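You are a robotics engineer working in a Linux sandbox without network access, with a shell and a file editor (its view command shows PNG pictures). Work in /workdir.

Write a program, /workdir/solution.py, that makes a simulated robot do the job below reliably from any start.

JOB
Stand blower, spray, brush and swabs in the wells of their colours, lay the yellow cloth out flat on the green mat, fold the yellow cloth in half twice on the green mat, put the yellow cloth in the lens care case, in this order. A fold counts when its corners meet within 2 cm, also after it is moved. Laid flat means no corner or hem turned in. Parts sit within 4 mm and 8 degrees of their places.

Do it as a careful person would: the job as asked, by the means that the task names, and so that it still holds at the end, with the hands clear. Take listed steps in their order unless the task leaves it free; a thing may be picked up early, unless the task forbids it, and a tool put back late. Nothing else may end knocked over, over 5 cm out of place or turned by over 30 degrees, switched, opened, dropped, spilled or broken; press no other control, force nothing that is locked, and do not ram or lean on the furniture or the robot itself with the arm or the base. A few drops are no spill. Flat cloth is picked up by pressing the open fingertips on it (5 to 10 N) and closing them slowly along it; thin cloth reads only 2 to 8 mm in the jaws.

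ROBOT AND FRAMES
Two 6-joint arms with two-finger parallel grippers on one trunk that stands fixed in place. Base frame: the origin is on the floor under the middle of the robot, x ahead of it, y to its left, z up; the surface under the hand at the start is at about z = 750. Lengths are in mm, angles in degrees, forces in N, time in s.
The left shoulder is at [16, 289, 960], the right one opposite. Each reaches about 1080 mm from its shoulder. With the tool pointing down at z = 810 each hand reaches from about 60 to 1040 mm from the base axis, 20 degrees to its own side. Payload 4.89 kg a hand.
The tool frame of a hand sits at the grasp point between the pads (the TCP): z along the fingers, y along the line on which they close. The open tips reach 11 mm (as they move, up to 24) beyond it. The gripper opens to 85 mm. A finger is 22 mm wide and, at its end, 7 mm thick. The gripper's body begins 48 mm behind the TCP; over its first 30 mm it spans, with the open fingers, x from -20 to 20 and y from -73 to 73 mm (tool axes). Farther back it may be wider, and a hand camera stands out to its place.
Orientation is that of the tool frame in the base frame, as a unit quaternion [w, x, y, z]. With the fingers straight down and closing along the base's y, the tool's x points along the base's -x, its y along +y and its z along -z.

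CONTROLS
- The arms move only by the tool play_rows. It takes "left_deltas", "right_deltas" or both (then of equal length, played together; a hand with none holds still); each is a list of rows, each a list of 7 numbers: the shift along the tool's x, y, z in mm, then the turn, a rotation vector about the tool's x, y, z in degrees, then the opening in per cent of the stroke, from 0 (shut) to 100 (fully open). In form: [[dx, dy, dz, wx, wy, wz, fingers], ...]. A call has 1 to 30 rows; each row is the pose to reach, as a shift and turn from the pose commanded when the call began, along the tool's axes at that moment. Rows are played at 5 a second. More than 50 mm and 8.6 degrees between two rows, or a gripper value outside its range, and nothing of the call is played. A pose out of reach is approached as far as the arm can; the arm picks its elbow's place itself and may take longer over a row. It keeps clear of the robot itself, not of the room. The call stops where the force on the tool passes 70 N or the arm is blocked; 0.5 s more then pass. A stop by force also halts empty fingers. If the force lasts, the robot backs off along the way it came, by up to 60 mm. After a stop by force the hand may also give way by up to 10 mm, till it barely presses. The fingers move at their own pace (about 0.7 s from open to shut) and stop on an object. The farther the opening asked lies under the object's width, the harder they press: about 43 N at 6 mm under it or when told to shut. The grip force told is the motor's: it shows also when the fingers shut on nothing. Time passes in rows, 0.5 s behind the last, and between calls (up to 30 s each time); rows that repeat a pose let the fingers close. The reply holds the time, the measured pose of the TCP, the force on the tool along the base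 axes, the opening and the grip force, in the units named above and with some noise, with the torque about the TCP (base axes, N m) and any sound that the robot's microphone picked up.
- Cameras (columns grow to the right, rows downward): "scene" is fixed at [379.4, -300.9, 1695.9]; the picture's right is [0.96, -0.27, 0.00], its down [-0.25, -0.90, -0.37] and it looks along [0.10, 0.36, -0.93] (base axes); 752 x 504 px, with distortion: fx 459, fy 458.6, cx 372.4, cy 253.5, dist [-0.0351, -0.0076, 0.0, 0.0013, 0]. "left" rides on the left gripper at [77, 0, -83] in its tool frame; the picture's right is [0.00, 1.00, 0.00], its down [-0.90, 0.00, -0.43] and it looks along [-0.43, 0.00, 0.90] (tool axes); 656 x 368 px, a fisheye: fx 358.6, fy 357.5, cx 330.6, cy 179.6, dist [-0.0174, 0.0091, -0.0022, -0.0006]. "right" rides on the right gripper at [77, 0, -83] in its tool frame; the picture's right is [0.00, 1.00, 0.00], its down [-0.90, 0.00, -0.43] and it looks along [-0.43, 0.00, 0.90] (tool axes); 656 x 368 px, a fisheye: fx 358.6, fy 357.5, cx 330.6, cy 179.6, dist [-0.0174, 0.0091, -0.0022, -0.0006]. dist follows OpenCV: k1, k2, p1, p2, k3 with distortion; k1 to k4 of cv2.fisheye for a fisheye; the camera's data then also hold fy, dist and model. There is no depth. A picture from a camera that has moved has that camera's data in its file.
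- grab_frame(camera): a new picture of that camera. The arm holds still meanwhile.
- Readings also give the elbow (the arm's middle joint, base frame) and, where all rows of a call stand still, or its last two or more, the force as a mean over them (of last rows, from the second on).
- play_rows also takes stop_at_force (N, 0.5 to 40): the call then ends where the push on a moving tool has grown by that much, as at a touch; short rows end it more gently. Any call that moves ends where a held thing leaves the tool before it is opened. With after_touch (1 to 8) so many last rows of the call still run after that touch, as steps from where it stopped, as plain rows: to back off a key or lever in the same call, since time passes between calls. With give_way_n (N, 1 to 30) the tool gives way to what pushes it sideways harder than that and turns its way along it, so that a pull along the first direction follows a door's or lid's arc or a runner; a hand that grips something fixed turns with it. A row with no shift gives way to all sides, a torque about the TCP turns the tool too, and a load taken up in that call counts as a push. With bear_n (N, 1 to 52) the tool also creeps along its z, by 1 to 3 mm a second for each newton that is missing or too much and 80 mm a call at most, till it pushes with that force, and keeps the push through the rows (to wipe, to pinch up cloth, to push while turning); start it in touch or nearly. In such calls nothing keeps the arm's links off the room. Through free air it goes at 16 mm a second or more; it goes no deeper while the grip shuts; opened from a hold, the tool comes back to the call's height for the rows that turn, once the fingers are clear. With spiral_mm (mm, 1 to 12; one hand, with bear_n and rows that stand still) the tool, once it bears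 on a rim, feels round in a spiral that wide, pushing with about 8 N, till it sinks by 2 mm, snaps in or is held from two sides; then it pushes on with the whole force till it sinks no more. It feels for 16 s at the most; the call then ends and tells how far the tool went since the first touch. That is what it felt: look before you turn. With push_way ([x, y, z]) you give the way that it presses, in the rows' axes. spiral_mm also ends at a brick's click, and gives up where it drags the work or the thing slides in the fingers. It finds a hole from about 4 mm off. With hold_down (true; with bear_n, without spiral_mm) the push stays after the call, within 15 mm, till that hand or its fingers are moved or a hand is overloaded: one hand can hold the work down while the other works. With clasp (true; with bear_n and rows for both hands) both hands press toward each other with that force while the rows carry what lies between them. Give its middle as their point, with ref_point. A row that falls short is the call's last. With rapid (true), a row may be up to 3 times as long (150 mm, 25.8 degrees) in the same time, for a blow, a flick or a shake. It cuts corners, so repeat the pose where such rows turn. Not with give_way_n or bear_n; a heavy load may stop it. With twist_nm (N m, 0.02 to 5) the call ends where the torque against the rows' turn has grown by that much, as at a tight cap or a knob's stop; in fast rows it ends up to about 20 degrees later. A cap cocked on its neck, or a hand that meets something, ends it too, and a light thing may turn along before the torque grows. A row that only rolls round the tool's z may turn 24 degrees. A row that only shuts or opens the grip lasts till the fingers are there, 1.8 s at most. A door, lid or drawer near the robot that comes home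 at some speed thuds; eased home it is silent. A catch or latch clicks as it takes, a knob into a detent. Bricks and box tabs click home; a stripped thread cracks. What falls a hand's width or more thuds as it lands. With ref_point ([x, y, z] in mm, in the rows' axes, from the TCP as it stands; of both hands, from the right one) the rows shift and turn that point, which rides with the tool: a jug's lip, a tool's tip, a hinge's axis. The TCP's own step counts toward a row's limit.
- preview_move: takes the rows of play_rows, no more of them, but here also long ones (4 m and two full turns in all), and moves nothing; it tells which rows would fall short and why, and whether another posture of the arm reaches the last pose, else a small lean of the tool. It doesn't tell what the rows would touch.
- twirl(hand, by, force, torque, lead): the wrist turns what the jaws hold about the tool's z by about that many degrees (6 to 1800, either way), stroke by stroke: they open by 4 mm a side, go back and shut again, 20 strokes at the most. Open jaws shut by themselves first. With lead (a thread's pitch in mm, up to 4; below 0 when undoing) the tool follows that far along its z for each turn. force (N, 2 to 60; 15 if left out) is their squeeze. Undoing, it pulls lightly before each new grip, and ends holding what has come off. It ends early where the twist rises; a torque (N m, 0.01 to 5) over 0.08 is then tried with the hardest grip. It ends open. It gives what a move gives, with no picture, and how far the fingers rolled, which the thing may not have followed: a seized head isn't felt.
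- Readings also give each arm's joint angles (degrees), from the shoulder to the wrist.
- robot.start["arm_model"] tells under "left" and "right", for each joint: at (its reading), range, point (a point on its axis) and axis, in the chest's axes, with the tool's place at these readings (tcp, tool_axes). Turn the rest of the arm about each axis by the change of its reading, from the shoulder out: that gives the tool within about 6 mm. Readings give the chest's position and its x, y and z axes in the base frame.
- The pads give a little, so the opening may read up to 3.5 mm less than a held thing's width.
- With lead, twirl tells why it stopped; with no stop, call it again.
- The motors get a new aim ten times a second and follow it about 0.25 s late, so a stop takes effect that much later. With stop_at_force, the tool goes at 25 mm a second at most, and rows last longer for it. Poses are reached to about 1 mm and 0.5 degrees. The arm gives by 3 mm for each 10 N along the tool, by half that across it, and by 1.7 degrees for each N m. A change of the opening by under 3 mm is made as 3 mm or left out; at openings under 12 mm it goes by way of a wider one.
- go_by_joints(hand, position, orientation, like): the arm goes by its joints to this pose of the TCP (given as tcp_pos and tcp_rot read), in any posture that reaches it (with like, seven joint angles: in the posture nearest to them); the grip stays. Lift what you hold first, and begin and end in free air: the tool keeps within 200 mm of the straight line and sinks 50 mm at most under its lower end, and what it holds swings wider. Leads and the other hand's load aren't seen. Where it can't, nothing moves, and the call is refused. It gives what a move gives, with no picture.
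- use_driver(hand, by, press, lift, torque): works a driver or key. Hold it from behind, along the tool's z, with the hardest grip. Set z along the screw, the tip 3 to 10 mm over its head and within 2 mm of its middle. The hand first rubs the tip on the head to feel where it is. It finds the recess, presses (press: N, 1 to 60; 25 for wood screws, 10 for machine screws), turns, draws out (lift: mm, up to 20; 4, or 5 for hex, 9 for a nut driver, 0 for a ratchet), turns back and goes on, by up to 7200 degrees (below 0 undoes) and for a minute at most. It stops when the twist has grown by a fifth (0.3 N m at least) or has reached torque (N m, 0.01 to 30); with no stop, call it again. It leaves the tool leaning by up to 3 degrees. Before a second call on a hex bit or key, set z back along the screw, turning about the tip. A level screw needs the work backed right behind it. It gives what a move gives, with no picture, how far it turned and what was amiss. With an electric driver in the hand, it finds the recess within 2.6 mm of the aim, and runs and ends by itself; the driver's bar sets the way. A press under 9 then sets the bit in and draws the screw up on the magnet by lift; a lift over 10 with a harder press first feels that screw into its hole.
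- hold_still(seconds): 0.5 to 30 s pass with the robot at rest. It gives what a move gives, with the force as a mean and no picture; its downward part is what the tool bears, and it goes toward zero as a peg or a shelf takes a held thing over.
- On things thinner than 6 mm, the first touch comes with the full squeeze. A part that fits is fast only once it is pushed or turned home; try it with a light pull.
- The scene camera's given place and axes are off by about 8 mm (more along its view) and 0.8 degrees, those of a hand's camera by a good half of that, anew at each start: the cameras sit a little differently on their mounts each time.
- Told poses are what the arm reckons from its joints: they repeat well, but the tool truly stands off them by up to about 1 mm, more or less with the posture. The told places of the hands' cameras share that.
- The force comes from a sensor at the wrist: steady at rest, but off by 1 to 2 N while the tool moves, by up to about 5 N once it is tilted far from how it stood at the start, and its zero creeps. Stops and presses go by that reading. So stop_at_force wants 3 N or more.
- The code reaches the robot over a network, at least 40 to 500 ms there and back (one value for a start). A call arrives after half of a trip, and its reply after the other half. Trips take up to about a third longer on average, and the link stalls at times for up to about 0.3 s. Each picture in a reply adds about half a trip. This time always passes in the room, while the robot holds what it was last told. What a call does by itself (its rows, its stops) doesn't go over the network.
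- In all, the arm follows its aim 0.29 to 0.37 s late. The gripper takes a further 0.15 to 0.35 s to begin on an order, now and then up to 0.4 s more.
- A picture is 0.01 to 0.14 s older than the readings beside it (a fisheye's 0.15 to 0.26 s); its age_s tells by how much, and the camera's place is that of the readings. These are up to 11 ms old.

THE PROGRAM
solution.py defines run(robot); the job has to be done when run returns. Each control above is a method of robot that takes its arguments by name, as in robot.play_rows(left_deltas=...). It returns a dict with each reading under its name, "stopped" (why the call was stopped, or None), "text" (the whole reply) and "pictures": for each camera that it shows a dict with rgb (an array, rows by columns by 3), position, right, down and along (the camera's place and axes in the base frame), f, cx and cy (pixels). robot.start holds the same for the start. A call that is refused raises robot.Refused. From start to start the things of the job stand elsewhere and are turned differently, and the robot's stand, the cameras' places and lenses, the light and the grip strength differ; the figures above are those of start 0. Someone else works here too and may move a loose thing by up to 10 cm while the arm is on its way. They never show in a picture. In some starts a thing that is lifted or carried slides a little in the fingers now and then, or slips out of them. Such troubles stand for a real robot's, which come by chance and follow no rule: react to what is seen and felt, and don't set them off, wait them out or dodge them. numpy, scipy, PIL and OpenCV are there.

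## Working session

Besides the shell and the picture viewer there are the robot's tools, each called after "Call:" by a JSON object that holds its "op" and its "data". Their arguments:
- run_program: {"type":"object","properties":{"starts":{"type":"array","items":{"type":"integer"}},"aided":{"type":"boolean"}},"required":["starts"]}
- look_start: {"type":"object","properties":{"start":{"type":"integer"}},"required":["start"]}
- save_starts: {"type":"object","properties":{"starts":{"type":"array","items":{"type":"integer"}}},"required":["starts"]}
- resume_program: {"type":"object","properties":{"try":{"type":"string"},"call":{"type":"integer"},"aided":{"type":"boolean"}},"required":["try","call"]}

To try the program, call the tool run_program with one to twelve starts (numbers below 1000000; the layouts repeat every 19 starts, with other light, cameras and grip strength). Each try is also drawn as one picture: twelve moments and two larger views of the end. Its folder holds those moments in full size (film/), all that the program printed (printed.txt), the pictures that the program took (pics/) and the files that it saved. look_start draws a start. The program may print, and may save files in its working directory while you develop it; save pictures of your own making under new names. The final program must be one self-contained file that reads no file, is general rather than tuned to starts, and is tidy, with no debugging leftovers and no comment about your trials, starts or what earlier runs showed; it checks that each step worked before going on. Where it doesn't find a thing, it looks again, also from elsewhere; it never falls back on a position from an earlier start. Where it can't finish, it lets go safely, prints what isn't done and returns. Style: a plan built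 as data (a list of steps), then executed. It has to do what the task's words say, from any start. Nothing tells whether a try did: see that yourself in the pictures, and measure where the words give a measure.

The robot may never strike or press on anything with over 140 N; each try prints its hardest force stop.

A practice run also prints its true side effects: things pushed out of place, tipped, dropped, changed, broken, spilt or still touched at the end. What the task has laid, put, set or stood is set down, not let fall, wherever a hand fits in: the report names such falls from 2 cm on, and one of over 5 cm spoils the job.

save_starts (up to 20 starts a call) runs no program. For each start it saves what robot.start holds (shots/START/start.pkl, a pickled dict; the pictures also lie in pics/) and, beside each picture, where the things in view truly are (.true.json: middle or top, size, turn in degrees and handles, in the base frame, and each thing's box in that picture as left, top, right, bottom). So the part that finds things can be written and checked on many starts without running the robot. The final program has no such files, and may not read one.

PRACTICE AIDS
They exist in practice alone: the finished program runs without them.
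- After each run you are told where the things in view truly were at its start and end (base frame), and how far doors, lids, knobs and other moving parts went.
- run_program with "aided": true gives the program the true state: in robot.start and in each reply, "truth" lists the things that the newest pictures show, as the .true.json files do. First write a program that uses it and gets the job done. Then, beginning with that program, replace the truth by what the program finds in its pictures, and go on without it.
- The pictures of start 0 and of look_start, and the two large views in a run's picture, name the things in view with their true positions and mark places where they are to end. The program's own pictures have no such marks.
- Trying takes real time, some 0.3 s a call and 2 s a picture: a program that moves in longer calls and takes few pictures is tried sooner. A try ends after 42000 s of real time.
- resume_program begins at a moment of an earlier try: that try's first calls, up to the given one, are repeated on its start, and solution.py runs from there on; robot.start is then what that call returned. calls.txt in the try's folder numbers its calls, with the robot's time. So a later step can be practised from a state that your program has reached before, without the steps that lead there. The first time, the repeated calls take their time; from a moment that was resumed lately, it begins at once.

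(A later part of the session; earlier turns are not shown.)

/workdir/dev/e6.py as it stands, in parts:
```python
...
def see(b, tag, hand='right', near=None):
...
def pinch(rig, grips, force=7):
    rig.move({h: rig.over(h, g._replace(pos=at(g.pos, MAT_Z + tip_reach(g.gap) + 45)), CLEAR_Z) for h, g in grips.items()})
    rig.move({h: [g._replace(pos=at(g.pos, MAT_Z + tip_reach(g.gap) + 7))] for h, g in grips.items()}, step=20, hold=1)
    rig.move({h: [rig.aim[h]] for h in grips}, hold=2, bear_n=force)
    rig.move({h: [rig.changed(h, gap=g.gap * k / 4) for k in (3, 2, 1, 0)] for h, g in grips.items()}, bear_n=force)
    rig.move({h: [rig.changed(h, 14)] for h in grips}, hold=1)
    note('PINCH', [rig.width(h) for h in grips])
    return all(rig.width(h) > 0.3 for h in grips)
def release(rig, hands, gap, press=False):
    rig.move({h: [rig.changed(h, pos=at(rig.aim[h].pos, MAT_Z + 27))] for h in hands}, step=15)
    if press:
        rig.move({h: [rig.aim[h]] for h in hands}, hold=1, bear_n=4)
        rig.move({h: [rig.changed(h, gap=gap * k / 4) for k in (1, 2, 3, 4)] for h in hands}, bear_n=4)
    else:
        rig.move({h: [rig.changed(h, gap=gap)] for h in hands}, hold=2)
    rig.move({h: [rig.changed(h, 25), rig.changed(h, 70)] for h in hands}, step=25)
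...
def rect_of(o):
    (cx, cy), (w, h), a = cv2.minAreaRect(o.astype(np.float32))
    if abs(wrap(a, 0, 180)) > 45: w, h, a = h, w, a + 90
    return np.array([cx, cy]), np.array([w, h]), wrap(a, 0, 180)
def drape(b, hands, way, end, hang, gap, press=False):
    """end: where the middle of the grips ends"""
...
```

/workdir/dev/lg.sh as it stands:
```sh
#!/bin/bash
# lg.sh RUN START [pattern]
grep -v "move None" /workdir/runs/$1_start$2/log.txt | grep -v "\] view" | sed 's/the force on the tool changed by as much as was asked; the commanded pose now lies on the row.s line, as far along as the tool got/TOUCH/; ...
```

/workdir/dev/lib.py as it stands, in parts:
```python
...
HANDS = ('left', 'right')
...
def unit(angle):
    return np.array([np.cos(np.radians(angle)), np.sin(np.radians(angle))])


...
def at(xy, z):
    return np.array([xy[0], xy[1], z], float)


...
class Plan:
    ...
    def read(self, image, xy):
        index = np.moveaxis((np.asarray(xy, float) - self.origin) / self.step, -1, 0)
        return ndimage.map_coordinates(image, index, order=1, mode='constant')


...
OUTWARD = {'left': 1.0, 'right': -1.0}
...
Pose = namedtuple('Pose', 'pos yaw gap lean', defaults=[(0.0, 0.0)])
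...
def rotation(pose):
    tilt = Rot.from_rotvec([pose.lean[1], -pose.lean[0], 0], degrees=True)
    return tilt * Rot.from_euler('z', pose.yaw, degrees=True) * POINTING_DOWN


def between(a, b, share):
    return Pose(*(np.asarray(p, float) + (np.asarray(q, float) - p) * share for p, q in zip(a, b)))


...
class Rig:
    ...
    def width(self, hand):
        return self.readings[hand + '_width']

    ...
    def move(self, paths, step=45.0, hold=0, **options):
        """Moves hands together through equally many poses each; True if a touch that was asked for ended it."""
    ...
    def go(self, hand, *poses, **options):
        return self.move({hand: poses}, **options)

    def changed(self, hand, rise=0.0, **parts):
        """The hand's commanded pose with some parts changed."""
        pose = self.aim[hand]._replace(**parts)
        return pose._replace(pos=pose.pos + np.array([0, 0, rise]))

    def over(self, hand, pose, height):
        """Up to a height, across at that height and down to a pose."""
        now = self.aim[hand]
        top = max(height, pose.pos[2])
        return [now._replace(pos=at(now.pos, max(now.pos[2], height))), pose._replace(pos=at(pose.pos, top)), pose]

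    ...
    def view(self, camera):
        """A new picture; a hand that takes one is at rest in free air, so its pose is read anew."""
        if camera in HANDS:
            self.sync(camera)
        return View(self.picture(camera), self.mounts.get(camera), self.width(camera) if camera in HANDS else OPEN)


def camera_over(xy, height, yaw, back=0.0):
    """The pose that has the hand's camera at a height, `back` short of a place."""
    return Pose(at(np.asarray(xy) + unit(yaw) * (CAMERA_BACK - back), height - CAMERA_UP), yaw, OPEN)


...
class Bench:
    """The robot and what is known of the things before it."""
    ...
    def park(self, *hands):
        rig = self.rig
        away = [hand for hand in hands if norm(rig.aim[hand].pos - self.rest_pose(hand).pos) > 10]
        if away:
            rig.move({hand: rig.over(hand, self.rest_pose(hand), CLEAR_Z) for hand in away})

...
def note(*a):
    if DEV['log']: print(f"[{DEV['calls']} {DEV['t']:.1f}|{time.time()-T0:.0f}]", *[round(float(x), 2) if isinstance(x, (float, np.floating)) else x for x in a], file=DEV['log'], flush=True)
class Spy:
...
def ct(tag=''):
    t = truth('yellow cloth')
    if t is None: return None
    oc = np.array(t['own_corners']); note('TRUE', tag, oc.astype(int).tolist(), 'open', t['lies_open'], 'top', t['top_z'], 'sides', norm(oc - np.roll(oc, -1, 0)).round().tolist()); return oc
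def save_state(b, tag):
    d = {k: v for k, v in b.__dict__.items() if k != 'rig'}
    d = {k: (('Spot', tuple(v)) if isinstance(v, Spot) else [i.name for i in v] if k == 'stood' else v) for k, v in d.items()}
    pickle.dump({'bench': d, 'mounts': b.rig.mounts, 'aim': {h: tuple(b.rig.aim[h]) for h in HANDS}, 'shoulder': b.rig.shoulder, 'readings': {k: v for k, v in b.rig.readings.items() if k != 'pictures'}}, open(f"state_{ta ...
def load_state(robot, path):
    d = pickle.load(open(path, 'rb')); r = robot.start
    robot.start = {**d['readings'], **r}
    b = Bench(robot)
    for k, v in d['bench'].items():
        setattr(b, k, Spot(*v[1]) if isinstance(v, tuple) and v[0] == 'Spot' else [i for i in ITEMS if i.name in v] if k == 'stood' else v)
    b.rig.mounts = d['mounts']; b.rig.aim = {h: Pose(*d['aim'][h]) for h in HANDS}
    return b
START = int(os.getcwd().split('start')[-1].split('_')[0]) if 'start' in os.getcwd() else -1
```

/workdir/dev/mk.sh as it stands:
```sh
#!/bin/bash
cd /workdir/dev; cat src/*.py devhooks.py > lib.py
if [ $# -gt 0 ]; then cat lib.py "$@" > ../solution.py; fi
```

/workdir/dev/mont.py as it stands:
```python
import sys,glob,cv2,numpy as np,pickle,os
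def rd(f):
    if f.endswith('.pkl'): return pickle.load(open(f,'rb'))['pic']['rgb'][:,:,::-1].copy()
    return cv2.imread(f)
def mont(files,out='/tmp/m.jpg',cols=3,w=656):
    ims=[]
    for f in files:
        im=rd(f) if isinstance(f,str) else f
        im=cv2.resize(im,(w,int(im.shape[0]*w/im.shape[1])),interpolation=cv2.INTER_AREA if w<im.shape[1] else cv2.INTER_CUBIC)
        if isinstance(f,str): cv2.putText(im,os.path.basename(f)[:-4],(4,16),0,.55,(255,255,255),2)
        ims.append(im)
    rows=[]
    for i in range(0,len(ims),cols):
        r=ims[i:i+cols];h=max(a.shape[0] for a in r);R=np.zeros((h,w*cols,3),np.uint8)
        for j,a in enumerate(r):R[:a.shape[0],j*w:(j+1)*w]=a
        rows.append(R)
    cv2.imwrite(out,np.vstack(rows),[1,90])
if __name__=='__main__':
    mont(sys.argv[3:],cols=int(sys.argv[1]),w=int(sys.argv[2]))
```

View /tmp/m.jpg

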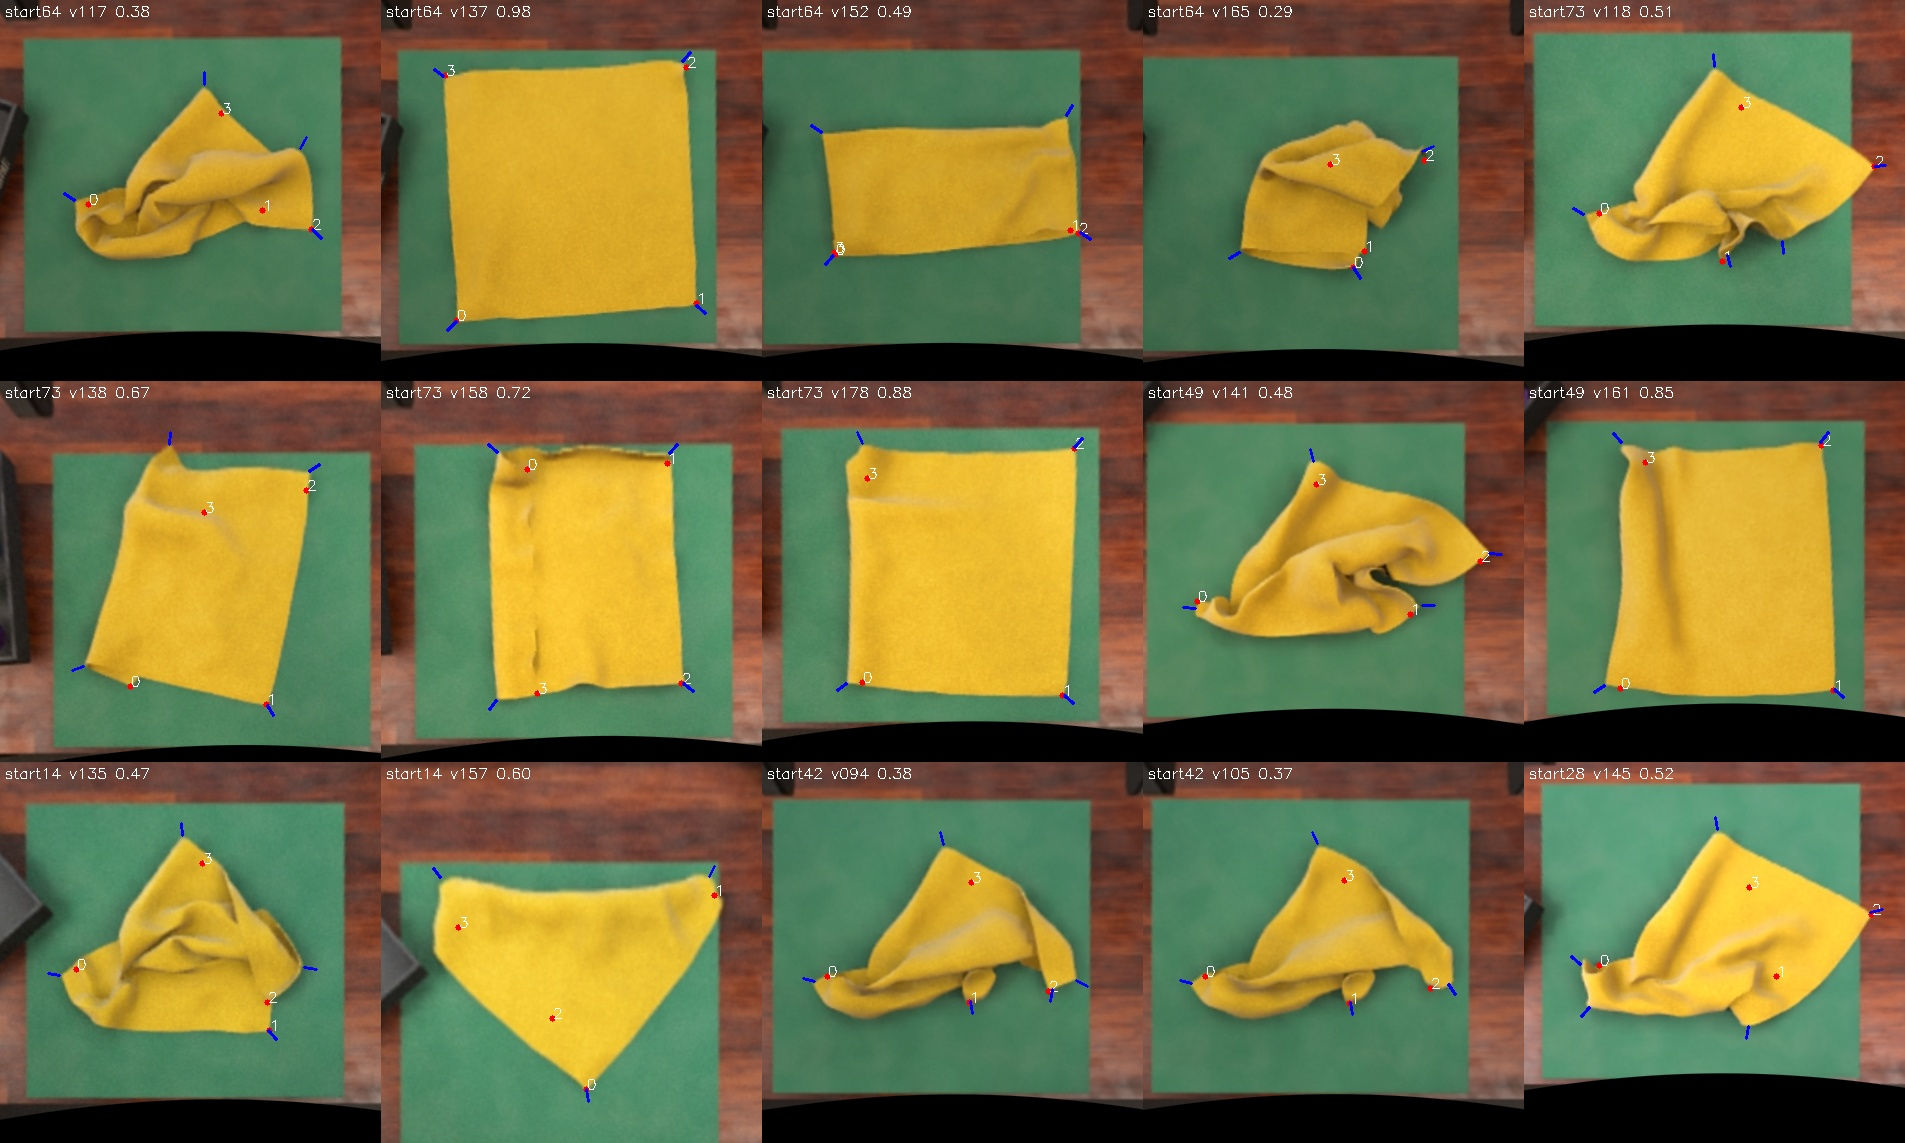

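```bash
cd /workdir/dev
sed -n '1,/^def near_corner/p' e6.py | head -n -1 > x0.py; sed -n '/^def rect_of/,/^def run/p' e6.py | head -n -1 >> x0.py
cat >> x0.py <<'E'
def next_variant():
    import fcntl
    with open('/workdir/dev/counter', 'r+') as f:
        fcntl.flock(f, fcntl.LOCK_EX); n = int(f.read()); f.seek(0); f.write(str(n + 1)); f.truncate()
    note('VARIANT', n); print('variant', n); return n
E
cat > e7.py <<'E'
def run(robot):
    b = load_state(Spy(robot), '/workdir/runs/007_start64/state_fold1.pkl'); rig = b.rig
    V = next_variant()
    try:
        m, size, a = np.array([552.13, -20.87]), np.array([124., 246.]), 4.0
        u = unit(a + 90); h = 'right'
        rig.go('left', camera_over(m + [0, 40], 960, -90, 260), hold=1)
        def P(s, z, lean=0): return rig.aim[h]._replace(pos=at(m + u * s, z), lean=u * lean)
        def shot(tag): rig.view(h); rig.view('left'); ct(tag)
        if V == 0:
            pinch(rig, {h: Pose(at(m - u * (123 - 15), 0), a, 34.)})
            rig.go(h, P(-100, 830), P(-60, 930), P(-20, 1000), P(-20, 1030), P(-100, 1030), step=25, hold=4); shot('hang')
            rig.go(h, P(-90, 1000), P(60, 885), step=15, hold=2); shot('half')
            oc = ct(); e = (np.sort((oc[np.argsort(oc[:, 2])[:2], :2] - m) @ u)).mean(); note('end', e)
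            f = e + 120
            rig.go(h, *[P(f - 105 * np.sin(t), 783 + 100 * np.cos(t)) for t in np.radians([15, 35, 55, 75, 90])], step=12, hold=2); shot('down')
            release(rig, [h], 36)
        if V == 1:
            pinch(rig, {h: Pose(at(m - u * (123 - 15), 0), a, 34.)})
            rig.go(h, *[P(-100 * np.cos(t), 785 + 92 * np.sin(t)) for t in np.radians([20, 40, 60, 80, 90])], step=15, hold=2); shot('top')
            rig.go(h, *[P(-108 * np.cos(t), 785 + 92 * np.sin(t), -45 * (t - np.pi / 2) / (np.pi / 2)) for t in np.radians([110, 130, 150, 165, 180])], step=12, hold=2); shot('down')
            rig.go(h, rig.changed(h, gap=30.), hold=2)
            rig.go(h, P(130, 805, -45), P(130, 860, 0))
        if V == 2:
            for f in (25, 14):
                pinch(rig, {h: Pose(at(m, 0), a, 50.)}, f)
                rig.go(h, P(0, 830), hold=2); shot('lift')
                if rig.width(h) > 3.3: break
                release(rig, [h], 50, True)
            else: return
            drape(b, [h], u, m + u * 60, 123, 36)
        o, cs, oc = see(b, 'fold2'); save_state(b, 'fold2')
        note('rect', *rect_of(o))
    except Exception: note(traceback.format_exc()); print('exception')
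E
echo -n 0 > counter; ./mk.sh x0.py e7.py; sed -n 150,154p ../runs/007_start64/calls.txt | cut -c1-150
```

```text
150 318.1 s play_rows
151 322.1 s play_rows
152 322.2 s grab_frame
153 324.4 s play_rows
154 325.6 s play_rows
```

Call:
{"op": "resume_program", "data": {"try": "007_start64", "call": 152, "aided": true}}

```text
start 64: the program ran to its end; ended at 363 s after 21 calls; force stops 0; side effects: none; picture: runs/008_start64/film.png
truly, at the start (base frame, mm): lens care case middle [563.0, 177.0, 766.0], turned -19.0 degrees; orange air blower middle [471.0, -236.0, 799.0], turned 100.0 degrees; blue spray bottle middle [474.0, -469.0, 791.0], turned -47.0 degrees; green lens brush middle [466.0, -300.0, 794.0], turned 124.0 degrees; purple swab tube middle [518.0, -341.0, 787.0], turned -135.0 degrees; yellow cloth middle [618.0, -301.0, 767.0], its own corners [[630.0, -200.0, 751.0], [580.0, -280.0, 751.0], [547.0, -411.0, 751.0], [713.0, -287.0, 755.0]], 35% lying open; green mat top [544.0, 10.0, 752.0], turned -90.0 degrees; lens care case top [551.0, 142.0, 757.0], turned -19.0 degrees; lens cap middle [783.0, -433.0, 822.0], turned -78.0 degrees; focus ring middle [792.0, -431.0, 822.0], turned to 20.0 degrees (shut 0.0, open 120.0); tilt foot middle [826.0, -356.0, 857.0], turned -77.0 degrees; red video plug middle [568.0, -703.0, 756.0], turned 0.0 degrees; red video plug middle [526.0, -703.0, 756.0], turned 0.0 degrees; white power plug middle [483.0, -703.0, 755.0], turned 0.0 degrees; projector middle [917.0, -320.0, 810.0], turned -78.0 degrees; white power plug middle [441.0, -703.0, 755.0], turned 0.0 degrees
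truly, at the end (base frame, mm): lens care case middle [562.0, 325.0, 765.0], turned -19.0 degrees; orange air blower middle [530.0, 439.0, 804.0], turned 145.0 degrees; blue spray bottle middle [577.0, 423.0, 797.0], turned -1.0 degrees; green lens brush middle [620.0, 409.0, 799.0], turned 176.0 degrees; purple swab tube middle [662.0, 394.0, 792.0], turned -140.0 degrees; yellow cloth middle [563.0, -45.0, 763.0], its own corners [[502.0, -93.0, 771.0], [505.0, -62.0, 770.0], [502.0, -37.0, 765.0], [562.0, -52.0, 753.0]], 30% lying open; green mat top [544.0, 10.0, 752.0], turned -90.0 degrees; lens care case top [550.0, 290.0, 756.0], turned -19.0 degrees; folded orange t-shirt middle [258.0, 740.0, 771.0], turned 1.0 degrees; folded orange t-shirt middle [255.0, 731.0, 750.0], turned -1.0 degrees; console power button middle [824.0, 57.0, 788.0], slid to -0.0 (shut 0.0, open 2.0); rubber foot middle [831.0, -222.0, 868.0], turned -78.0 degrees
truly, parts that move: focus ring turns from 0 (shut) to 120 (open) degrees: 20 at the start, 20 to 20 on the way, 20 at the end; console power button slides from 0 (shut) to 2 (open) mm: -0 at the start, -0 to -0 on the way, -0 at the end
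variant 0
```

```bash
cd /workdir/dev; ./lg.sh 008 64 "TRUE|PINCH|end|rect|Error|Blocked|Slipped" 200; python3 mont.py 3 600 ../runs/008_start64/v*.pkl
```

```text
[6 338.6|1620] PINCH [2.0]
[9 343.4|1665] TRUE hang [[518, -158, 789], [528, -144, 1022], [517, -187, 876], [561, -51, 753]] open 0.18 top 1022.0 sides [234.0, 153.0, 189.0, 121.0]
[12 347.9|1713] TRUE half [[497, -95, 768], [512, 16, 872], [502, -49, 770], [561, -51, 753]] open 0.33 top 872.0 sides [153.0, 121.0, 61.0, 79.0]
[12 347.9|1713] TRUE [[497, -95, 768], [512, 16, 872], [502, -49, 770], [561, -51, 753]] open 0.33 top 872.0 sides [153.0, 121.0, 61.0, 79.0]
[12 347.9|1713] end -50.39
[15 352.2|1758] TRUE down [[501, -91, 773], [522, -82, 772], [505, -46, 769], [562, -52, 752]] open 0.28 top 796.0 sides [23.0, 40.0, 60.0, 75.0]
[21 363.2|1819] TRUE fold2 [[502, -93, 771], [505, -62, 770], [502, -37, 765], [562, -52, 753]] open 0.3 top 790.0 sides [31.0, 26.0, 63.0, 75.0]
[21 363.2|1819] rect [562.88 -51.7 ] [178.02 133.2 ] -15.71
```

View /tmp/m.jpg

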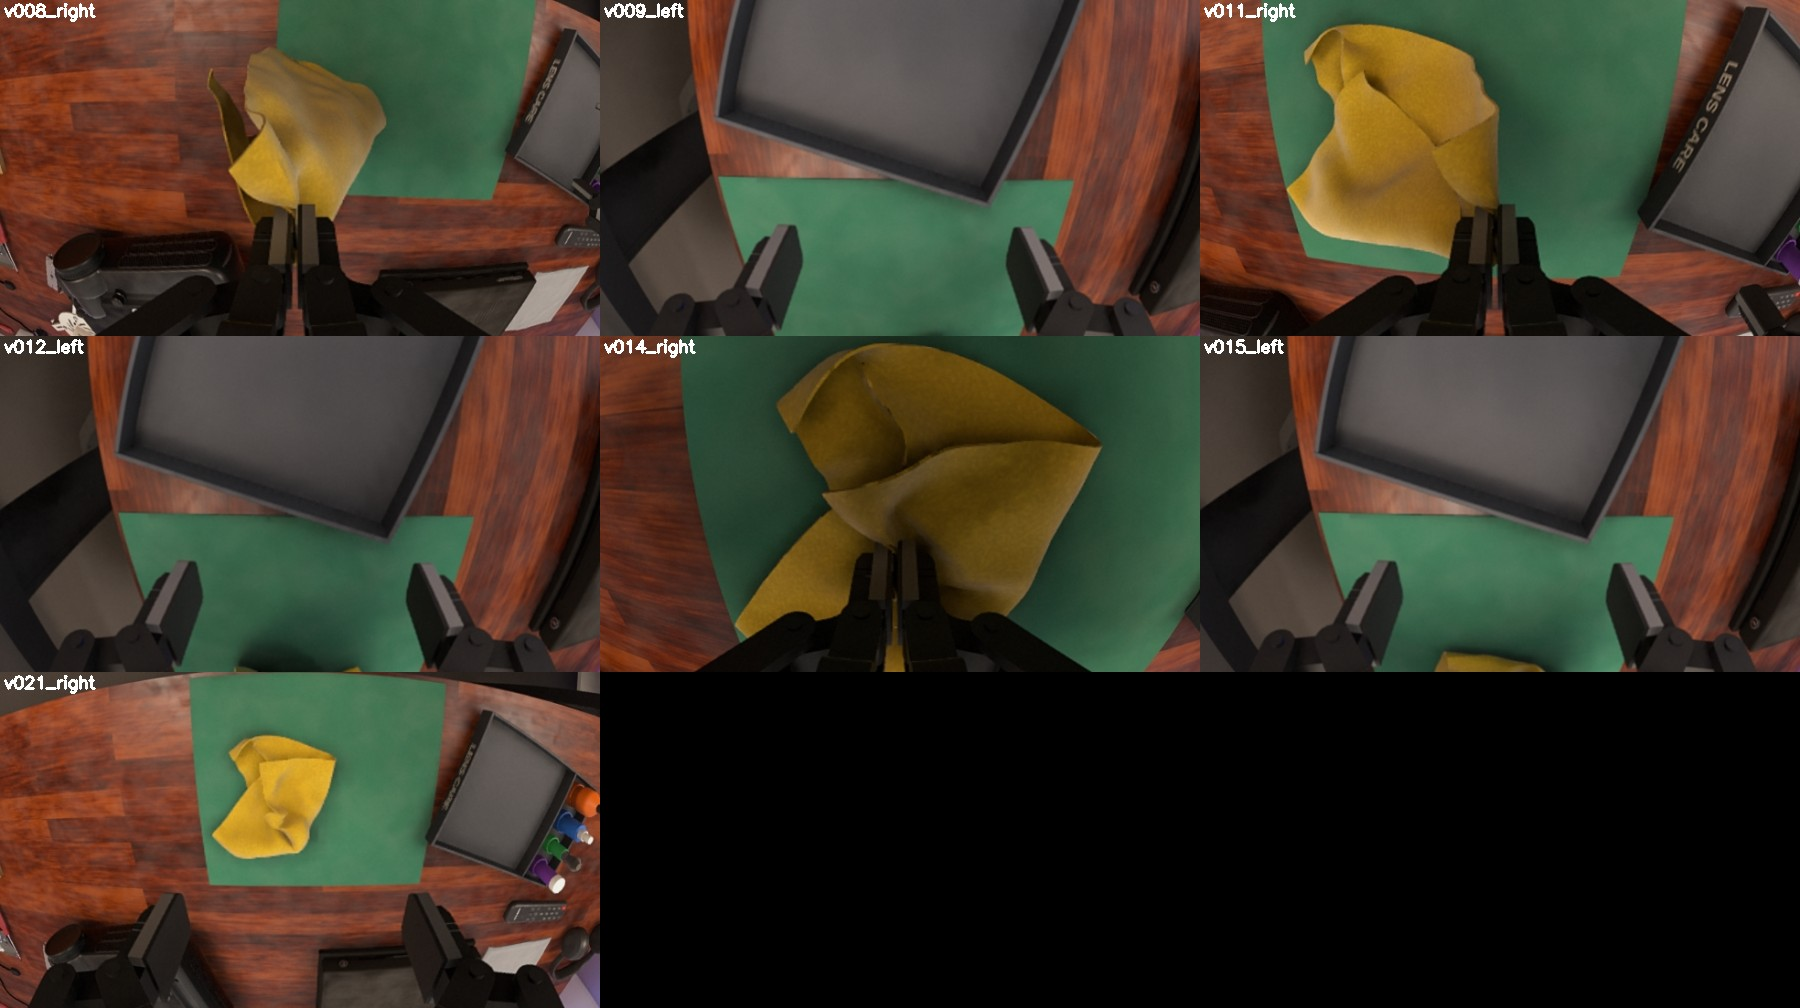

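Call:
{"op": "resume_program", "data": {"try": "007_start64", "call": 152, "aided": true}}

```text
start 64: the program ran to its end; ended at 354 s after 17 calls; force stops 0; side effects: none; picture: runs/009_start64/film.png
truly, at the start (base frame, mm): lens care case middle [563.0, 177.0, 766.0], turned -19.0 degrees; orange air blower middle [471.0, -236.0, 799.0], turned 100.0 degrees; blue spray bottle middle [474.0, -469.0, 791.0], turned -47.0 degrees; green lens brush middle [466.0, -300.0, 794.0], turned 124.0 degrees; purple swab tube middle [518.0, -341.0, 787.0], turned -135.0 degrees; yellow cloth middle [618.0, -301.0, 767.0], its own corners [[630.0, -200.0, 751.0], [580.0, -280.0, 751.0], [547.0, -411.0, 751.0], [713.0, -287.0, 755.0]], 35% lying open; green mat top [544.0, 10.0, 752.0], turned -90.0 degrees; lens care case top [551.0, 142.0, 757.0], turned -19.0 degrees; lens cap middle [783.0, -433.0, 822.0], turned -78.0 degrees; focus ring middle [792.0, -431.0, 822.0], turned to 20.0 degrees (shut 0.0, open 120.0); tilt foot middle [826.0, -356.0, 857.0], turned -77.0 degrees; red video plug middle [568.0, -703.0, 756.0], turned 0.0 degrees; red video plug middle [526.0, -703.0, 756.0], turned 0.0 degrees; white power plug middle [483.0, -703.0, 755.0], turned 0.0 degrees; projector middle [917.0, -320.0, 810.0], turned -78.0 degrees; white power plug middle [441.0, -703.0, 755.0], turned 0.0 degrees
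truly, at the end (base frame, mm): lens care case middle [562.0, 325.0, 765.0], turned -19.0 degrees; orange air blower middle [530.0, 439.0, 804.0], turned 145.0 degrees; blue spray bottle middle [577.0, 423.0, 797.0], turned -1.0 degrees; green lens brush middle [620.0, 409.0, 799.0], turned 176.0 degrees; purple swab tube middle [662.0, 394.0, 792.0], turned -140.0 degrees; yellow cloth middle [541.0, 14.0, 759.0], its own corners [[483.0, 78.0, 753.0], [531.0, 81.0, 758.0], [464.0, -46.0, 753.0], [487.0, 97.0, 757.0]], 35% lying open; green mat top [544.0, 10.0, 752.0], turned -90.0 degrees; lens care case top [550.0, 290.0, 756.0], turned -19.0 degrees; folded orange t-shirt middle [258.0, 740.0, 771.0], turned 1.0 degrees; folded orange t-shirt middle [255.0, 731.0, 750.0], turned -1.0 degrees; console power button middle [824.0, 57.0, 788.0], slid to -0.0 (shut 0.0, open 2.0); rubber foot middle [831.0, -222.0, 868.0], turned -78.0 degrees
truly, parts that move: focus ring turns from 0 (shut) to 120 (open) degrees: 20 at the start, 20 to 20 on the way, 20 at the end; console power button slides from 0 (shut) to 2 (open) mm: -0 at the start, -0 to -0 on the way, -0 at the end
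variant 1
```

Call:
{"op": "resume_program", "data": {"try": "007_start64", "call": 152, "aided": true}}

```text
start 64: the program ran to its end; ended at 365 s after 25 calls; force stops 0; side effects: none; picture: runs/010_start64/film.png
truly, at the start (base frame, mm): lens care case middle [563.0, 177.0, 766.0], turned -19.0 degrees; orange air blower middle [471.0, -236.0, 799.0], turned 100.0 degrees; blue spray bottle middle [474.0, -469.0, 791.0], turned -47.0 degrees; green lens brush middle [466.0, -300.0, 794.0], turned 124.0 degrees; purple swab tube middle [518.0, -341.0, 787.0], turned -135.0 degrees; yellow cloth middle [618.0, -301.0, 767.0], its own corners [[630.0, -200.0, 751.0], [580.0, -280.0, 751.0], [547.0, -411.0, 751.0], [713.0, -287.0, 755.0]], 35% lying open; green mat top [544.0, 10.0, 752.0], turned -90.0 degrees; lens care case top [551.0, 142.0, 757.0], turned -19.0 degrees; lens cap middle [783.0, -433.0, 822.0], turned -78.0 degrees; focus ring middle [792.0, -431.0, 822.0], turned to 20.0 degrees (shut 0.0, open 120.0); tilt foot middle [826.0, -356.0, 857.0], turned -77.0 degrees; red video plug middle [568.0, -703.0, 756.0], turned 0.0 degrees; red video plug middle [526.0, -703.0, 756.0], turned 0.0 degrees; white power plug middle [483.0, -703.0, 755.0], turned 0.0 degrees; projector middle [917.0, -320.0, 810.0], turned -78.0 degrees; white power plug middle [441.0, -703.0, 755.0], turned 0.0 degrees
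truly, at the end (base frame, mm): lens care case middle [562.0, 325.0, 765.0], turned -19.0 degrees; orange air blower middle [530.0, 439.0, 804.0], turned 145.0 degrees; blue spray bottle middle [577.0, 423.0, 797.0], turned -1.0 degrees; green lens brush middle [620.0, 409.0, 799.0], turned 176.0 degrees; purple swab tube middle [662.0, 394.0, 792.0], turned -140.0 degrees; yellow cloth middle [545.0, -23.0, 758.0], its own corners [[476.0, 40.0, 753.0], [488.0, -110.0, 755.0], [507.0, -147.0, 760.0], [487.0, 97.0, 755.0]], 47% lying open; green mat top [544.0, 10.0, 752.0], turned -90.0 degrees; lens care case top [550.0, 290.0, 756.0], turned -19.0 degrees; console power button middle [824.0, 57.0, 788.0], slid to -0.0 (shut 0.0, open 2.0); rubber foot middle [831.0, -222.0, 868.0], turned -78.0 degrees; remote control middle [770.0, 450.0, 759.0], turned -6.0 degrees; dust filter middle [915.0, -175.0, 817.0], turned -78.0 degrees; games console middle [958.0, 165.0, 777.0], turned -90.0 degrees; tilt foot middle [826.0, -356.0, 857.0], turned -77.0 degrees
truly, parts that move: focus ring turns from 0 (shut) to 120 (open) degrees: 20 at the start, 20 to 20 on the way, 20 at the end; console power button slides from 0 (shut) to 2 (open) mm: -0 at the start, -0 to -0 on the way, -0 at the end
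variant 2
```

```bash
cd /workdir/dev; for r in 009 010; do ./lg.sh $r 64 "TRUE|PINCH|end|rect|Error|Blocked|Slipped" 200; done; grep bear_n ../runs/010_start64/log.txt | cut -c1-200; python3 mont.py 3 600 ../runs/009_start64/v*right.pkl ../runs/010_start64/v*right.pkl
```

```text
[6 338.6|142] PINCH [2.0]
[9 342.2|196] TRUE top [[482, 78, 753], [515, -44, 864], [497, -134, 775], [487, 97, 756]] open 0.39 top 864.0 sides [168.0, 128.0, 232.0, 20.0]
[12 344.7|228] TRUE down [[482, 78, 753], [509, 14, 845], [467, -42, 753], [487, 97, 756]] open 0.35 top 846.0 sides [115.0, 116.0, 140.0, 20.0]
[17 353.6|259] TRUE fold2 [[483, 78, 753], [531, 81, 758], [464, -46, 753], [487, 97, 757]] open 0.35 top 783.0 sides [48.0, 144.0, 145.0, 20.0]
[17 353.6|259] rect [531.67 10.08] [150.86 185.51] 8.66
[6 335.2|109] PINCH [2.0]
[9 336.7|130] TRUE lift [[477, 54, 753], [500, -113, 755], [507, -147, 760], [487, 97, 755]] open 0.44 top 820.0 sides [169.0, 35.0, 245.0, 44.0]
[18 356.9|365] PINCH [2.0]
[21 358.2|382] TRUE lift [[476, 40, 754], [492, -103, 755], [507, -147, 759], [487, 97, 755]] open 0.43 top 819.0 sides [144.0, 47.0, 245.0, 58.0]
[4 330.8|54] move None {'bear_n': 25} ('right', array([552.5, -20.4, 773.8]), array([-2.9,  0.1, 20.4]), 52.4)
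[5 334.1|93] move None {'bear_n': 25} ('right', array([553.5, -19.9, 778. ]), array([-0.8,  1.5, 25.4]), 2.0)
[11 339.4|161] move None {'bear_n': 4} ('right', array([550.8, -22.1, 778.1]), array([-1.7, -1.2,  4.7]), 2.0)
[12 341.9|194] move None {'bear_n': 4} ('right', array([551.1, -22.5, 775.2]), array([-0.2, -0.4,  1.7]), 49.9)
[16 347.5|236] move None {'bear_n': 14} ('right', array([552.1, -20.2, 774.5]), array([-5.4, -2.8, 19.8]), 51.3)
[17 355.2|346] move None {'bear_n': 14} ('right', array([553. , -20.5, 778. ]), array([-1.5, -0.9, 13.6]), 4.0)
[23 360.9|406] move None {'bear_n': 4} ('right', array([550.6, -21.1, 778.2]), array([-1.4, -0.4,  3.8]), 2.0)
[24 363.2|424] move None {'bear_n': 4} ('right', array([551. , -20.9, 775.2]), array([-0.4, -0.7,  1.8]), 50.4)
```

View /tmp/m.jpg

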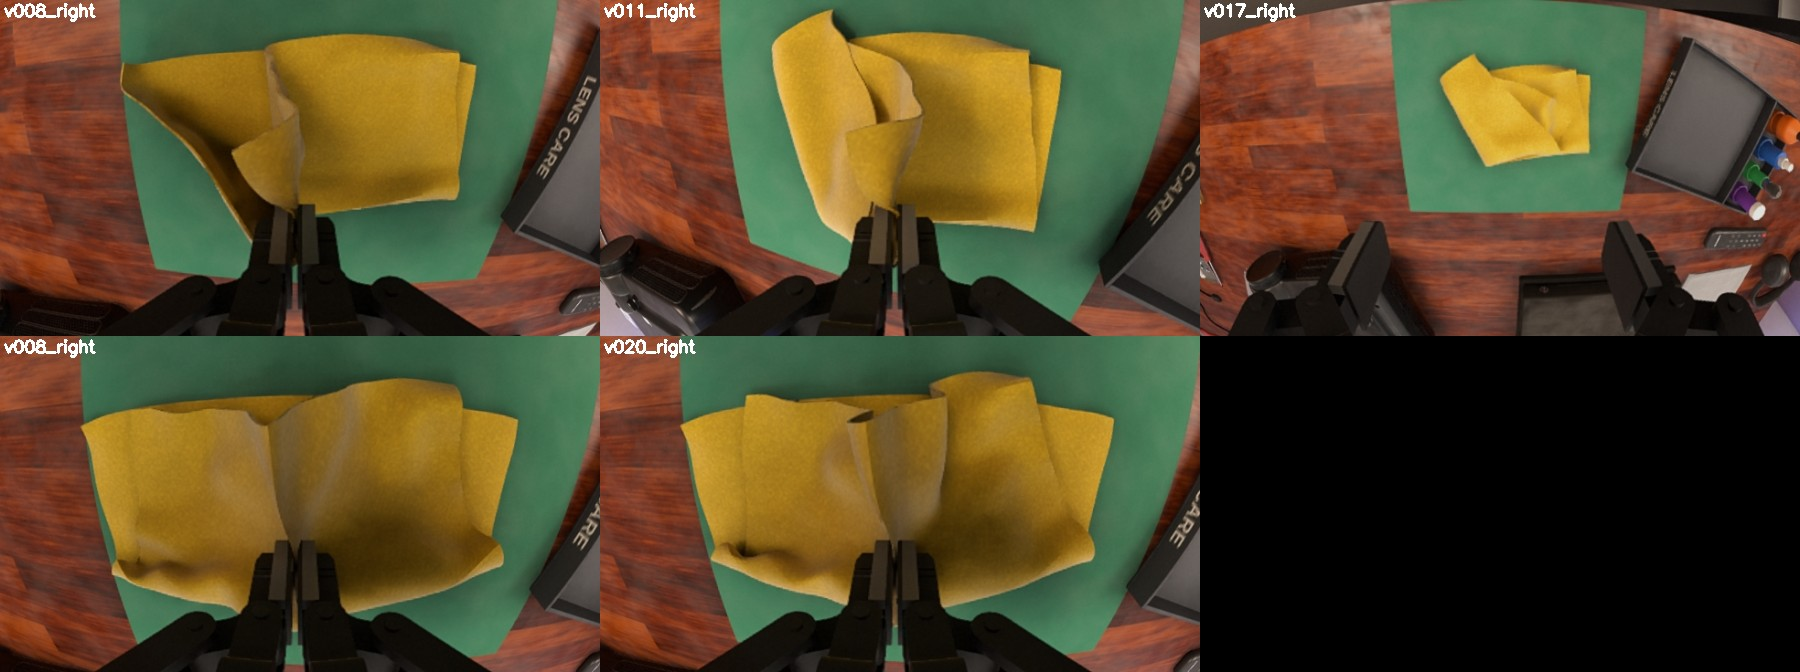

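```bash
cd /workdir/dev
cat > e8.py <<'E'
def rows_of(rig, hand, poses):
    start, back = rig.aim[hand].pos, rotation(rig.aim[hand]).inv()
    return [[*back.apply(p.pos - start).tolist(), *(back * rotation(p)).as_rotvec(degrees=True).tolist(), p.gap / .85] for p in poses]
def run(robot):
    b = Bench(Spy(robot)); rig = b.rig
    b.park(*HANDS)
    rig.move({h: [Pose(np.array([400., OUTWARD[h] * 250, 950]), -90 * OUTWARD[h], 60)] for h in HANDS})
    first = True
    for xe in (346, 396, 546):
        for yc in (-30, 60, 160):
            for L, al in ((50, 25), (65, 20), (65, 35), (80, 20), (80, 35)):
                P = {}
                for h in HANDS:
                    s = OUTWARD[h]; lean = unit(-s * al) * L
                    g = Pose(None, -s * (90 + al), 60., lean); ax = rotation(g).apply([0, 0, 1])
                    g = g._replace(pos=np.array([xe - 4, yc + s * 45, 753]) - 24 * ax)
                    e = Pose(np.array([xe + 200, yc + s * 52, 785]), -s * 90, 0., np.array([-20., -s * 20]))
                    mid = between(g, e, .5); mid = mid._replace(pos=mid.pos + [0, 0, 110])
                    P[h + '_deltas'] = rows_of(rig, h, [g._replace(pos=g.pos + [-20, s * 40, 100]), g._replace(pos=g.pos + [-35, s * 10, 0]), g, mid, e])
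                try: r = robot.preview_move(**P); t = r['text']
                except robot.Refused as x: t = 'REFUSED ' + str(x)
                note(xe, yc, L, al, t[:330].replace('\n', ' | '))
E
./mk.sh x0.py e8.py
```

```text
(no output)
```

Call:
{"op": "run_program", "data": {"starts": [14], "aided": true}}

```text
start 14: the program ran to its end; ended at 10 s after 47 calls; force stops 0; side effects: none; picture: runs/011_start14/film.png
truly, at the start (base frame, mm): lens care case middle [593.0, 179.0, 766.0], turned 41.0 degrees; orange air blower middle [369.0, -424.0, 799.0], turned -86.0 degrees; blue spray bottle middle [392.0, -312.0, 791.0], turned 153.0 degrees; green lens brush middle [392.0, -261.0, 794.0], turned -102.0 degrees; purple swab tube middle [485.0, -331.0, 787.0], turned 89.0 degrees; yellow cloth middle [565.0, -315.0, 765.0], its own corners [[552.0, -213.0, 751.0], [506.0, -296.0, 751.0], [501.0, -393.0, 788.0], [642.0, -314.0, 751.0]], 32% lying open; green mat top [494.0, 10.0, 752.0], turned -90.0 degrees; lens care case top [618.0, 151.0, 757.0], turned 41.0 degrees; lens cap middle [733.0, -433.0, 822.0], turned -78.0 degrees; focus ring middle [742.0, -431.0, 822.0], turned to 20.0 degrees (shut 0.0, open 120.0); tilt foot middle [776.0, -356.0, 857.0], turned -78.0 degrees; rubber foot middle [830.0, -445.0, 868.0], turned -78.0 degrees; rubber foot middle [781.0, -222.0, 868.0], turned -78.0 degrees; console power button middle [774.0, 57.0, 788.0], slid to -0.0 (shut 0.0, open 2.0); projector middle [867.0, -320.0, 810.0], turned -78.0 degrees; rubber foot middle [985.0, -411.0, 868.0], turned -78.0 degrees
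truly, at the end (base frame, mm): lens care case middle [593.0, 179.0, 766.0], turned 41.0 degrees; orange air blower middle [369.0, -424.0, 799.0], turned -86.0 degrees; blue spray bottle middle [392.0, -312.0, 791.0], turned 153.0 degrees; green lens brush middle [392.0, -261.0, 794.0], turned -102.0 degrees; purple swab tube middle [485.0, -331.0, 787.0], turned 89.0 degrees; yellow cloth middle [565.0, -315.0, 765.0], its own corners [[552.0, -213.0, 751.0], [506.0, -296.0, 751.0], [501.0, -393.0, 788.0], [642.0, -314.0, 751.0]], 32% lying open; green mat top [494.0, 10.0, 752.0], turned -90.0 degrees; lens care case top [618.0, 151.0, 757.0], turned 41.0 degrees; rubber foot middle [781.0, -222.0, 868.0], turned -78.0 degrees; lens cap middle [733.0, -433.0, 822.0], turned -78.0 degrees; tilt foot middle [776.0, -356.0, 857.0], turned -78.0 degrees; focus ring middle [742.0, -431.0, 822.0], turned to 20.0 degrees (shut 0.0, open 120.0); remote control middle [720.0, 450.0, 759.0], turned -6.0 degrees
truly, parts that move: focus ring turns from 0 (shut) to 120 (open) degrees: 20 at the start, 20 to 20 on the way, 20 at the end; console power button slides from 0 (shut) to 2 (open) mm: -0 at the start, -0 to -0 on the way, -0 at the end
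```

```bash
cd /workdir/runs; tail -45 011_start14/log.txt | cut -d']' -f2- | head -3 | cut -c1-400;  tail -45 011_start14/log.txt | cut -d']' -f2- | cut -c1-170
```

```text
 346 -30 50 25 left hand would fall short: row 2, 3 (row 2: the arm would meet the robot's body; short by 16.0 mm and 0.0 degrees; another posture of the arm reaches the last pose) | right hand would fall short: row 1, 2, 3, 4 (row 1: the arm would meet the robot's body; short by 53.0 mm and 17.0 degrees; another posture of the arm reaches the l
 346 -30 65 20 left hand would fall short: row 2, 3, 4 (row 2: the arm would meet the robot's body; short by 95.0 mm and 0.0 degrees; another posture of the arm reaches the last pose) | right hand would fall short: row 1, 2, 3, 4 (row 1: the arm would meet the robot's body; short by 81.0 mm and 30.0 degrees; another posture of the arm reaches th
 346 -30 65 35 left hand would fall short: row 1, 2, 3, 4 (row 1: the arm would meet the robot's body; short by 89.0 mm and 29.0 degrees; another posture of the arm reaches the last pose) | right hand would fall short: row 1, 2, 3, 4 (row 1: the arm would meet the robot's body; short by 87.0 mm and 35.0 degrees; another posture of the arm reache
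 346 -30 50 25 left hand would fall short: row 2, 3 (row 2: the arm would meet the robot's body; short by 16.0 mm and 0.0 degrees; another posture of the arm reaches the 
 346 -30 65 20 left hand would fall short: row 2, 3, 4 (row 2: the arm would meet the robot's body; short by 95.0 mm and 0.0 degrees; another posture of the arm reaches t
 346 -30 65 35 left hand would fall short: row 1, 2, 3, 4 (row 1: the arm would meet the robot's body; short by 89.0 mm and 29.0 degrees; another posture of the arm reach
 346 -30 80 20 left hand would fall short: row 1, 2, 3, 4 (row 1: the arm would meet the robot's body; short by 34.0 mm and 12.0 degrees; another posture of the arm reach
 346 -30 80 35 left hand would fall short: row 1, 2, 3, 4 (row 1: the arm would meet the robot's body; short by 119.0 mm and 45.0 degrees; another posture of the arm reac
 346 60 50 25 left hand would fall short: row 1, 2, 3, 4 (row 1: the arm would meet the robot's body; short by 57.0 mm and 20.0 degrees; another posture of the arm reache
 346 60 65 20 left hand would fall short: row 1, 2, 3, 4 (row 1: the arm would meet the robot's body; short by 78.0 mm and 32.0 degrees; another posture of the arm reache
 346 60 65 35 left hand would fall short: row 1, 2, 3, 4 (row 1: the arm would meet the robot's body; short by 82.0 mm and 37.0 degrees; another posture of the arm reache
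 346 60 80 20 left hand would fall short: row 1, 2, 3, 4 (row 1: the arm would meet the robot's body; short by 95.0 mm and 46.0 degrees; another posture of the arm reache
 346 60 80 35 left hand would fall short: row 1, 2, 3, 4 (row 1: the arm would meet the robot's body; short by 97.0 mm and 51.0 degrees; another posture of the arm reache
 346 160 50 25 left hand would fall short: row 1, 2, 3, 4 (row 1: the arm would meet the robot's body; short by 58.0 mm and 26.0 degrees; another posture of the arm reach
 346 160 65 20 left hand would fall short: row 1, 2, 3, 4 (row 1: the arm would meet the robot's body; short by 73.0 mm and 38.0 degrees; another posture of the arm reach
 346 160 65 35 left hand would fall short: row 1, 2, 3, 4 (row 1: the arm would meet the robot's body; short by 73.0 mm and 41.0 degrees; another posture of the arm reach
 346 160 80 20 left hand would fall short: row 1, 2, 3, 4 (row 1: the arm would meet the robot's body; short by 85.0 mm and 51.0 degrees; another posture of the arm reach
 346 160 80 35 left hand would fall short: row 1, 2, 3, 4 (row 1: the arm would meet the robot's body; short by 85.0 mm and 54.0 degrees; another posture of the arm reach
 396 -30 50 25 left hand would fall short: row 2, 3 (row 2: the arm would meet the robot's body; short by 15.0 mm and 0.0 degrees; another posture of the arm reaches the 
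 396 -30 65 20 left hand would fall short: row 2, 3, 4 (row 2: the arm would meet the robot's body; short by 92.0 mm and 0.0 degrees; another posture of the arm reaches t
 396 -30 65 35 left hand would fall short: row 2, 3, 4 (row 2: the arm would meet the robot's body; short by 95.0 mm and 0.0 degrees; another posture of the arm reaches t
 396 -30 80 20 left hand would fall short: row 1, 2, 3, 4 (row 1: the arm would meet the robot's body; short by 30.0 mm and 11.0 degrees; another posture of the arm reach
 396 -30 80 35 left hand would fall short: row 1, 2, 3, 4 (row 1: the arm would meet the robot's body; short by 95.0 mm and 39.0 degrees; another posture of the arm reach
 396 60 50 25 left hand would fall short: row 1, 2, 3 (row 1: the arm would meet the robot's body; short by 36.0 mm and 15.0 degrees; another posture of the arm reaches t
 396 60 65 20 left hand would fall short: row 1, 2, 3, 4 (row 1: the arm would meet the robot's body; short by 59.0 mm and 28.0 degrees; another posture of the arm reache
 396 60 65 35 left hand would fall short: row 1, 2, 3, 4 (row 1: the arm would meet the robot's body; short by 63.0 mm and 33.0 degrees; another posture of the arm reache
 396 60 80 20 left hand would fall short: row 1, 2, 3, 4 (row 1: the arm would meet the robot's body; short by 76.0 mm and 43.0 degrees; another posture of the arm reache
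 396 60 80 35 left hand would fall short: row 1, 2, 3, 4 (row 1: the arm would meet the robot's body; short by 77.0 mm and 48.0 degrees; another posture of the arm reache
 396 160 50 25 left hand would fall short: row 1, 2, 3, 4 (row 1: the arm would meet the robot's body; short by 38.0 mm and 23.0 degrees; another posture of the arm reach
 396 160 65 20 left hand would fall short: row 1, 2, 3, 4 (row 1: the arm would meet the robot's body; short by 51.0 mm and 35.0 degrees; another posture of the arm reach
 396 160 65 35 left hand would fall short: row 1, 2, 3, 4 (row 1: the arm would meet the robot's body; short by 52.0 mm and 38.0 degrees; another posture of the arm reach
 396 160 80 20 left hand would fall short: row 1, 2, 3, 4 (row 1: the arm would meet the robot's body; short by 62.0 mm and 49.0 degrees; another posture of the arm reach
 396 160 80 35 left hand would fall short: row 1, 2, 3, 4 (row 1: the arm would meet the robot's body; short by 64.0 mm and 52.0 degrees; another posture of the arm reach
 546 -30 50 25 every row is in reach
 546 -30 65 20 every row is in reach
 546 -30 65 35 every row is in reach
 546 -30 80 20 right hand would fall short: row 1, 2, 3 (row 1: joint 4 at its end (1 is at the shoulder); short by 5.0 mm and 3.0 degrees; another posture of the arm rea
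 546 -30 80 35 left hand would fall short: row 2 (row 2: joint 4 at its end (1 is at the shoulder); short by 80.0 mm and 0.0 degrees; another posture of the arm reaches t
 546 60 50 25 every row is in reach
 546 60 65 20 every row is in reach
 546 60 65 35 every row is in reach
 546 60 80 20 left hand would fall short: row 1, 2, 3 (row 1: joint 4 at its end (1 is at the shoulder); short by 11.0 mm and 6.0 degrees; another posture of the arm reac
 546 60 80 35 left hand would fall short: row 1, 2, 3 (row 1: joint 4 at its end (1 is at the shoulder); short by 12.0 mm and 6.0 degrees; another posture of the arm reac
 546 160 50 25 every row is in reach
 546 160 65 20 left hand would fall short: row 2 (row 2: the arm would meet the robot's body; short by 79.0 mm and 0.0 degrees; another posture of the arm reaches the las
 546 160 65 35 left hand would fall short: row 2 (row 2: the arm would meet the robot's body; short by 78.0 mm and 0.0 degrees; another posture of the arm reaches the las
 546 160 80 20 left hand would fall short: row 1, 2, 3, 4 (row 1: the arm would meet the robot's body; short by 30.0 mm and 18.0 degrees; another posture of the arm reach
 546 160 80 35 left hand would fall short: row 1, 2, 3 (row 1: the arm would meet the robot's body; short by 62.0 mm and 38.0 degrees; another posture of the arm reaches 
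```

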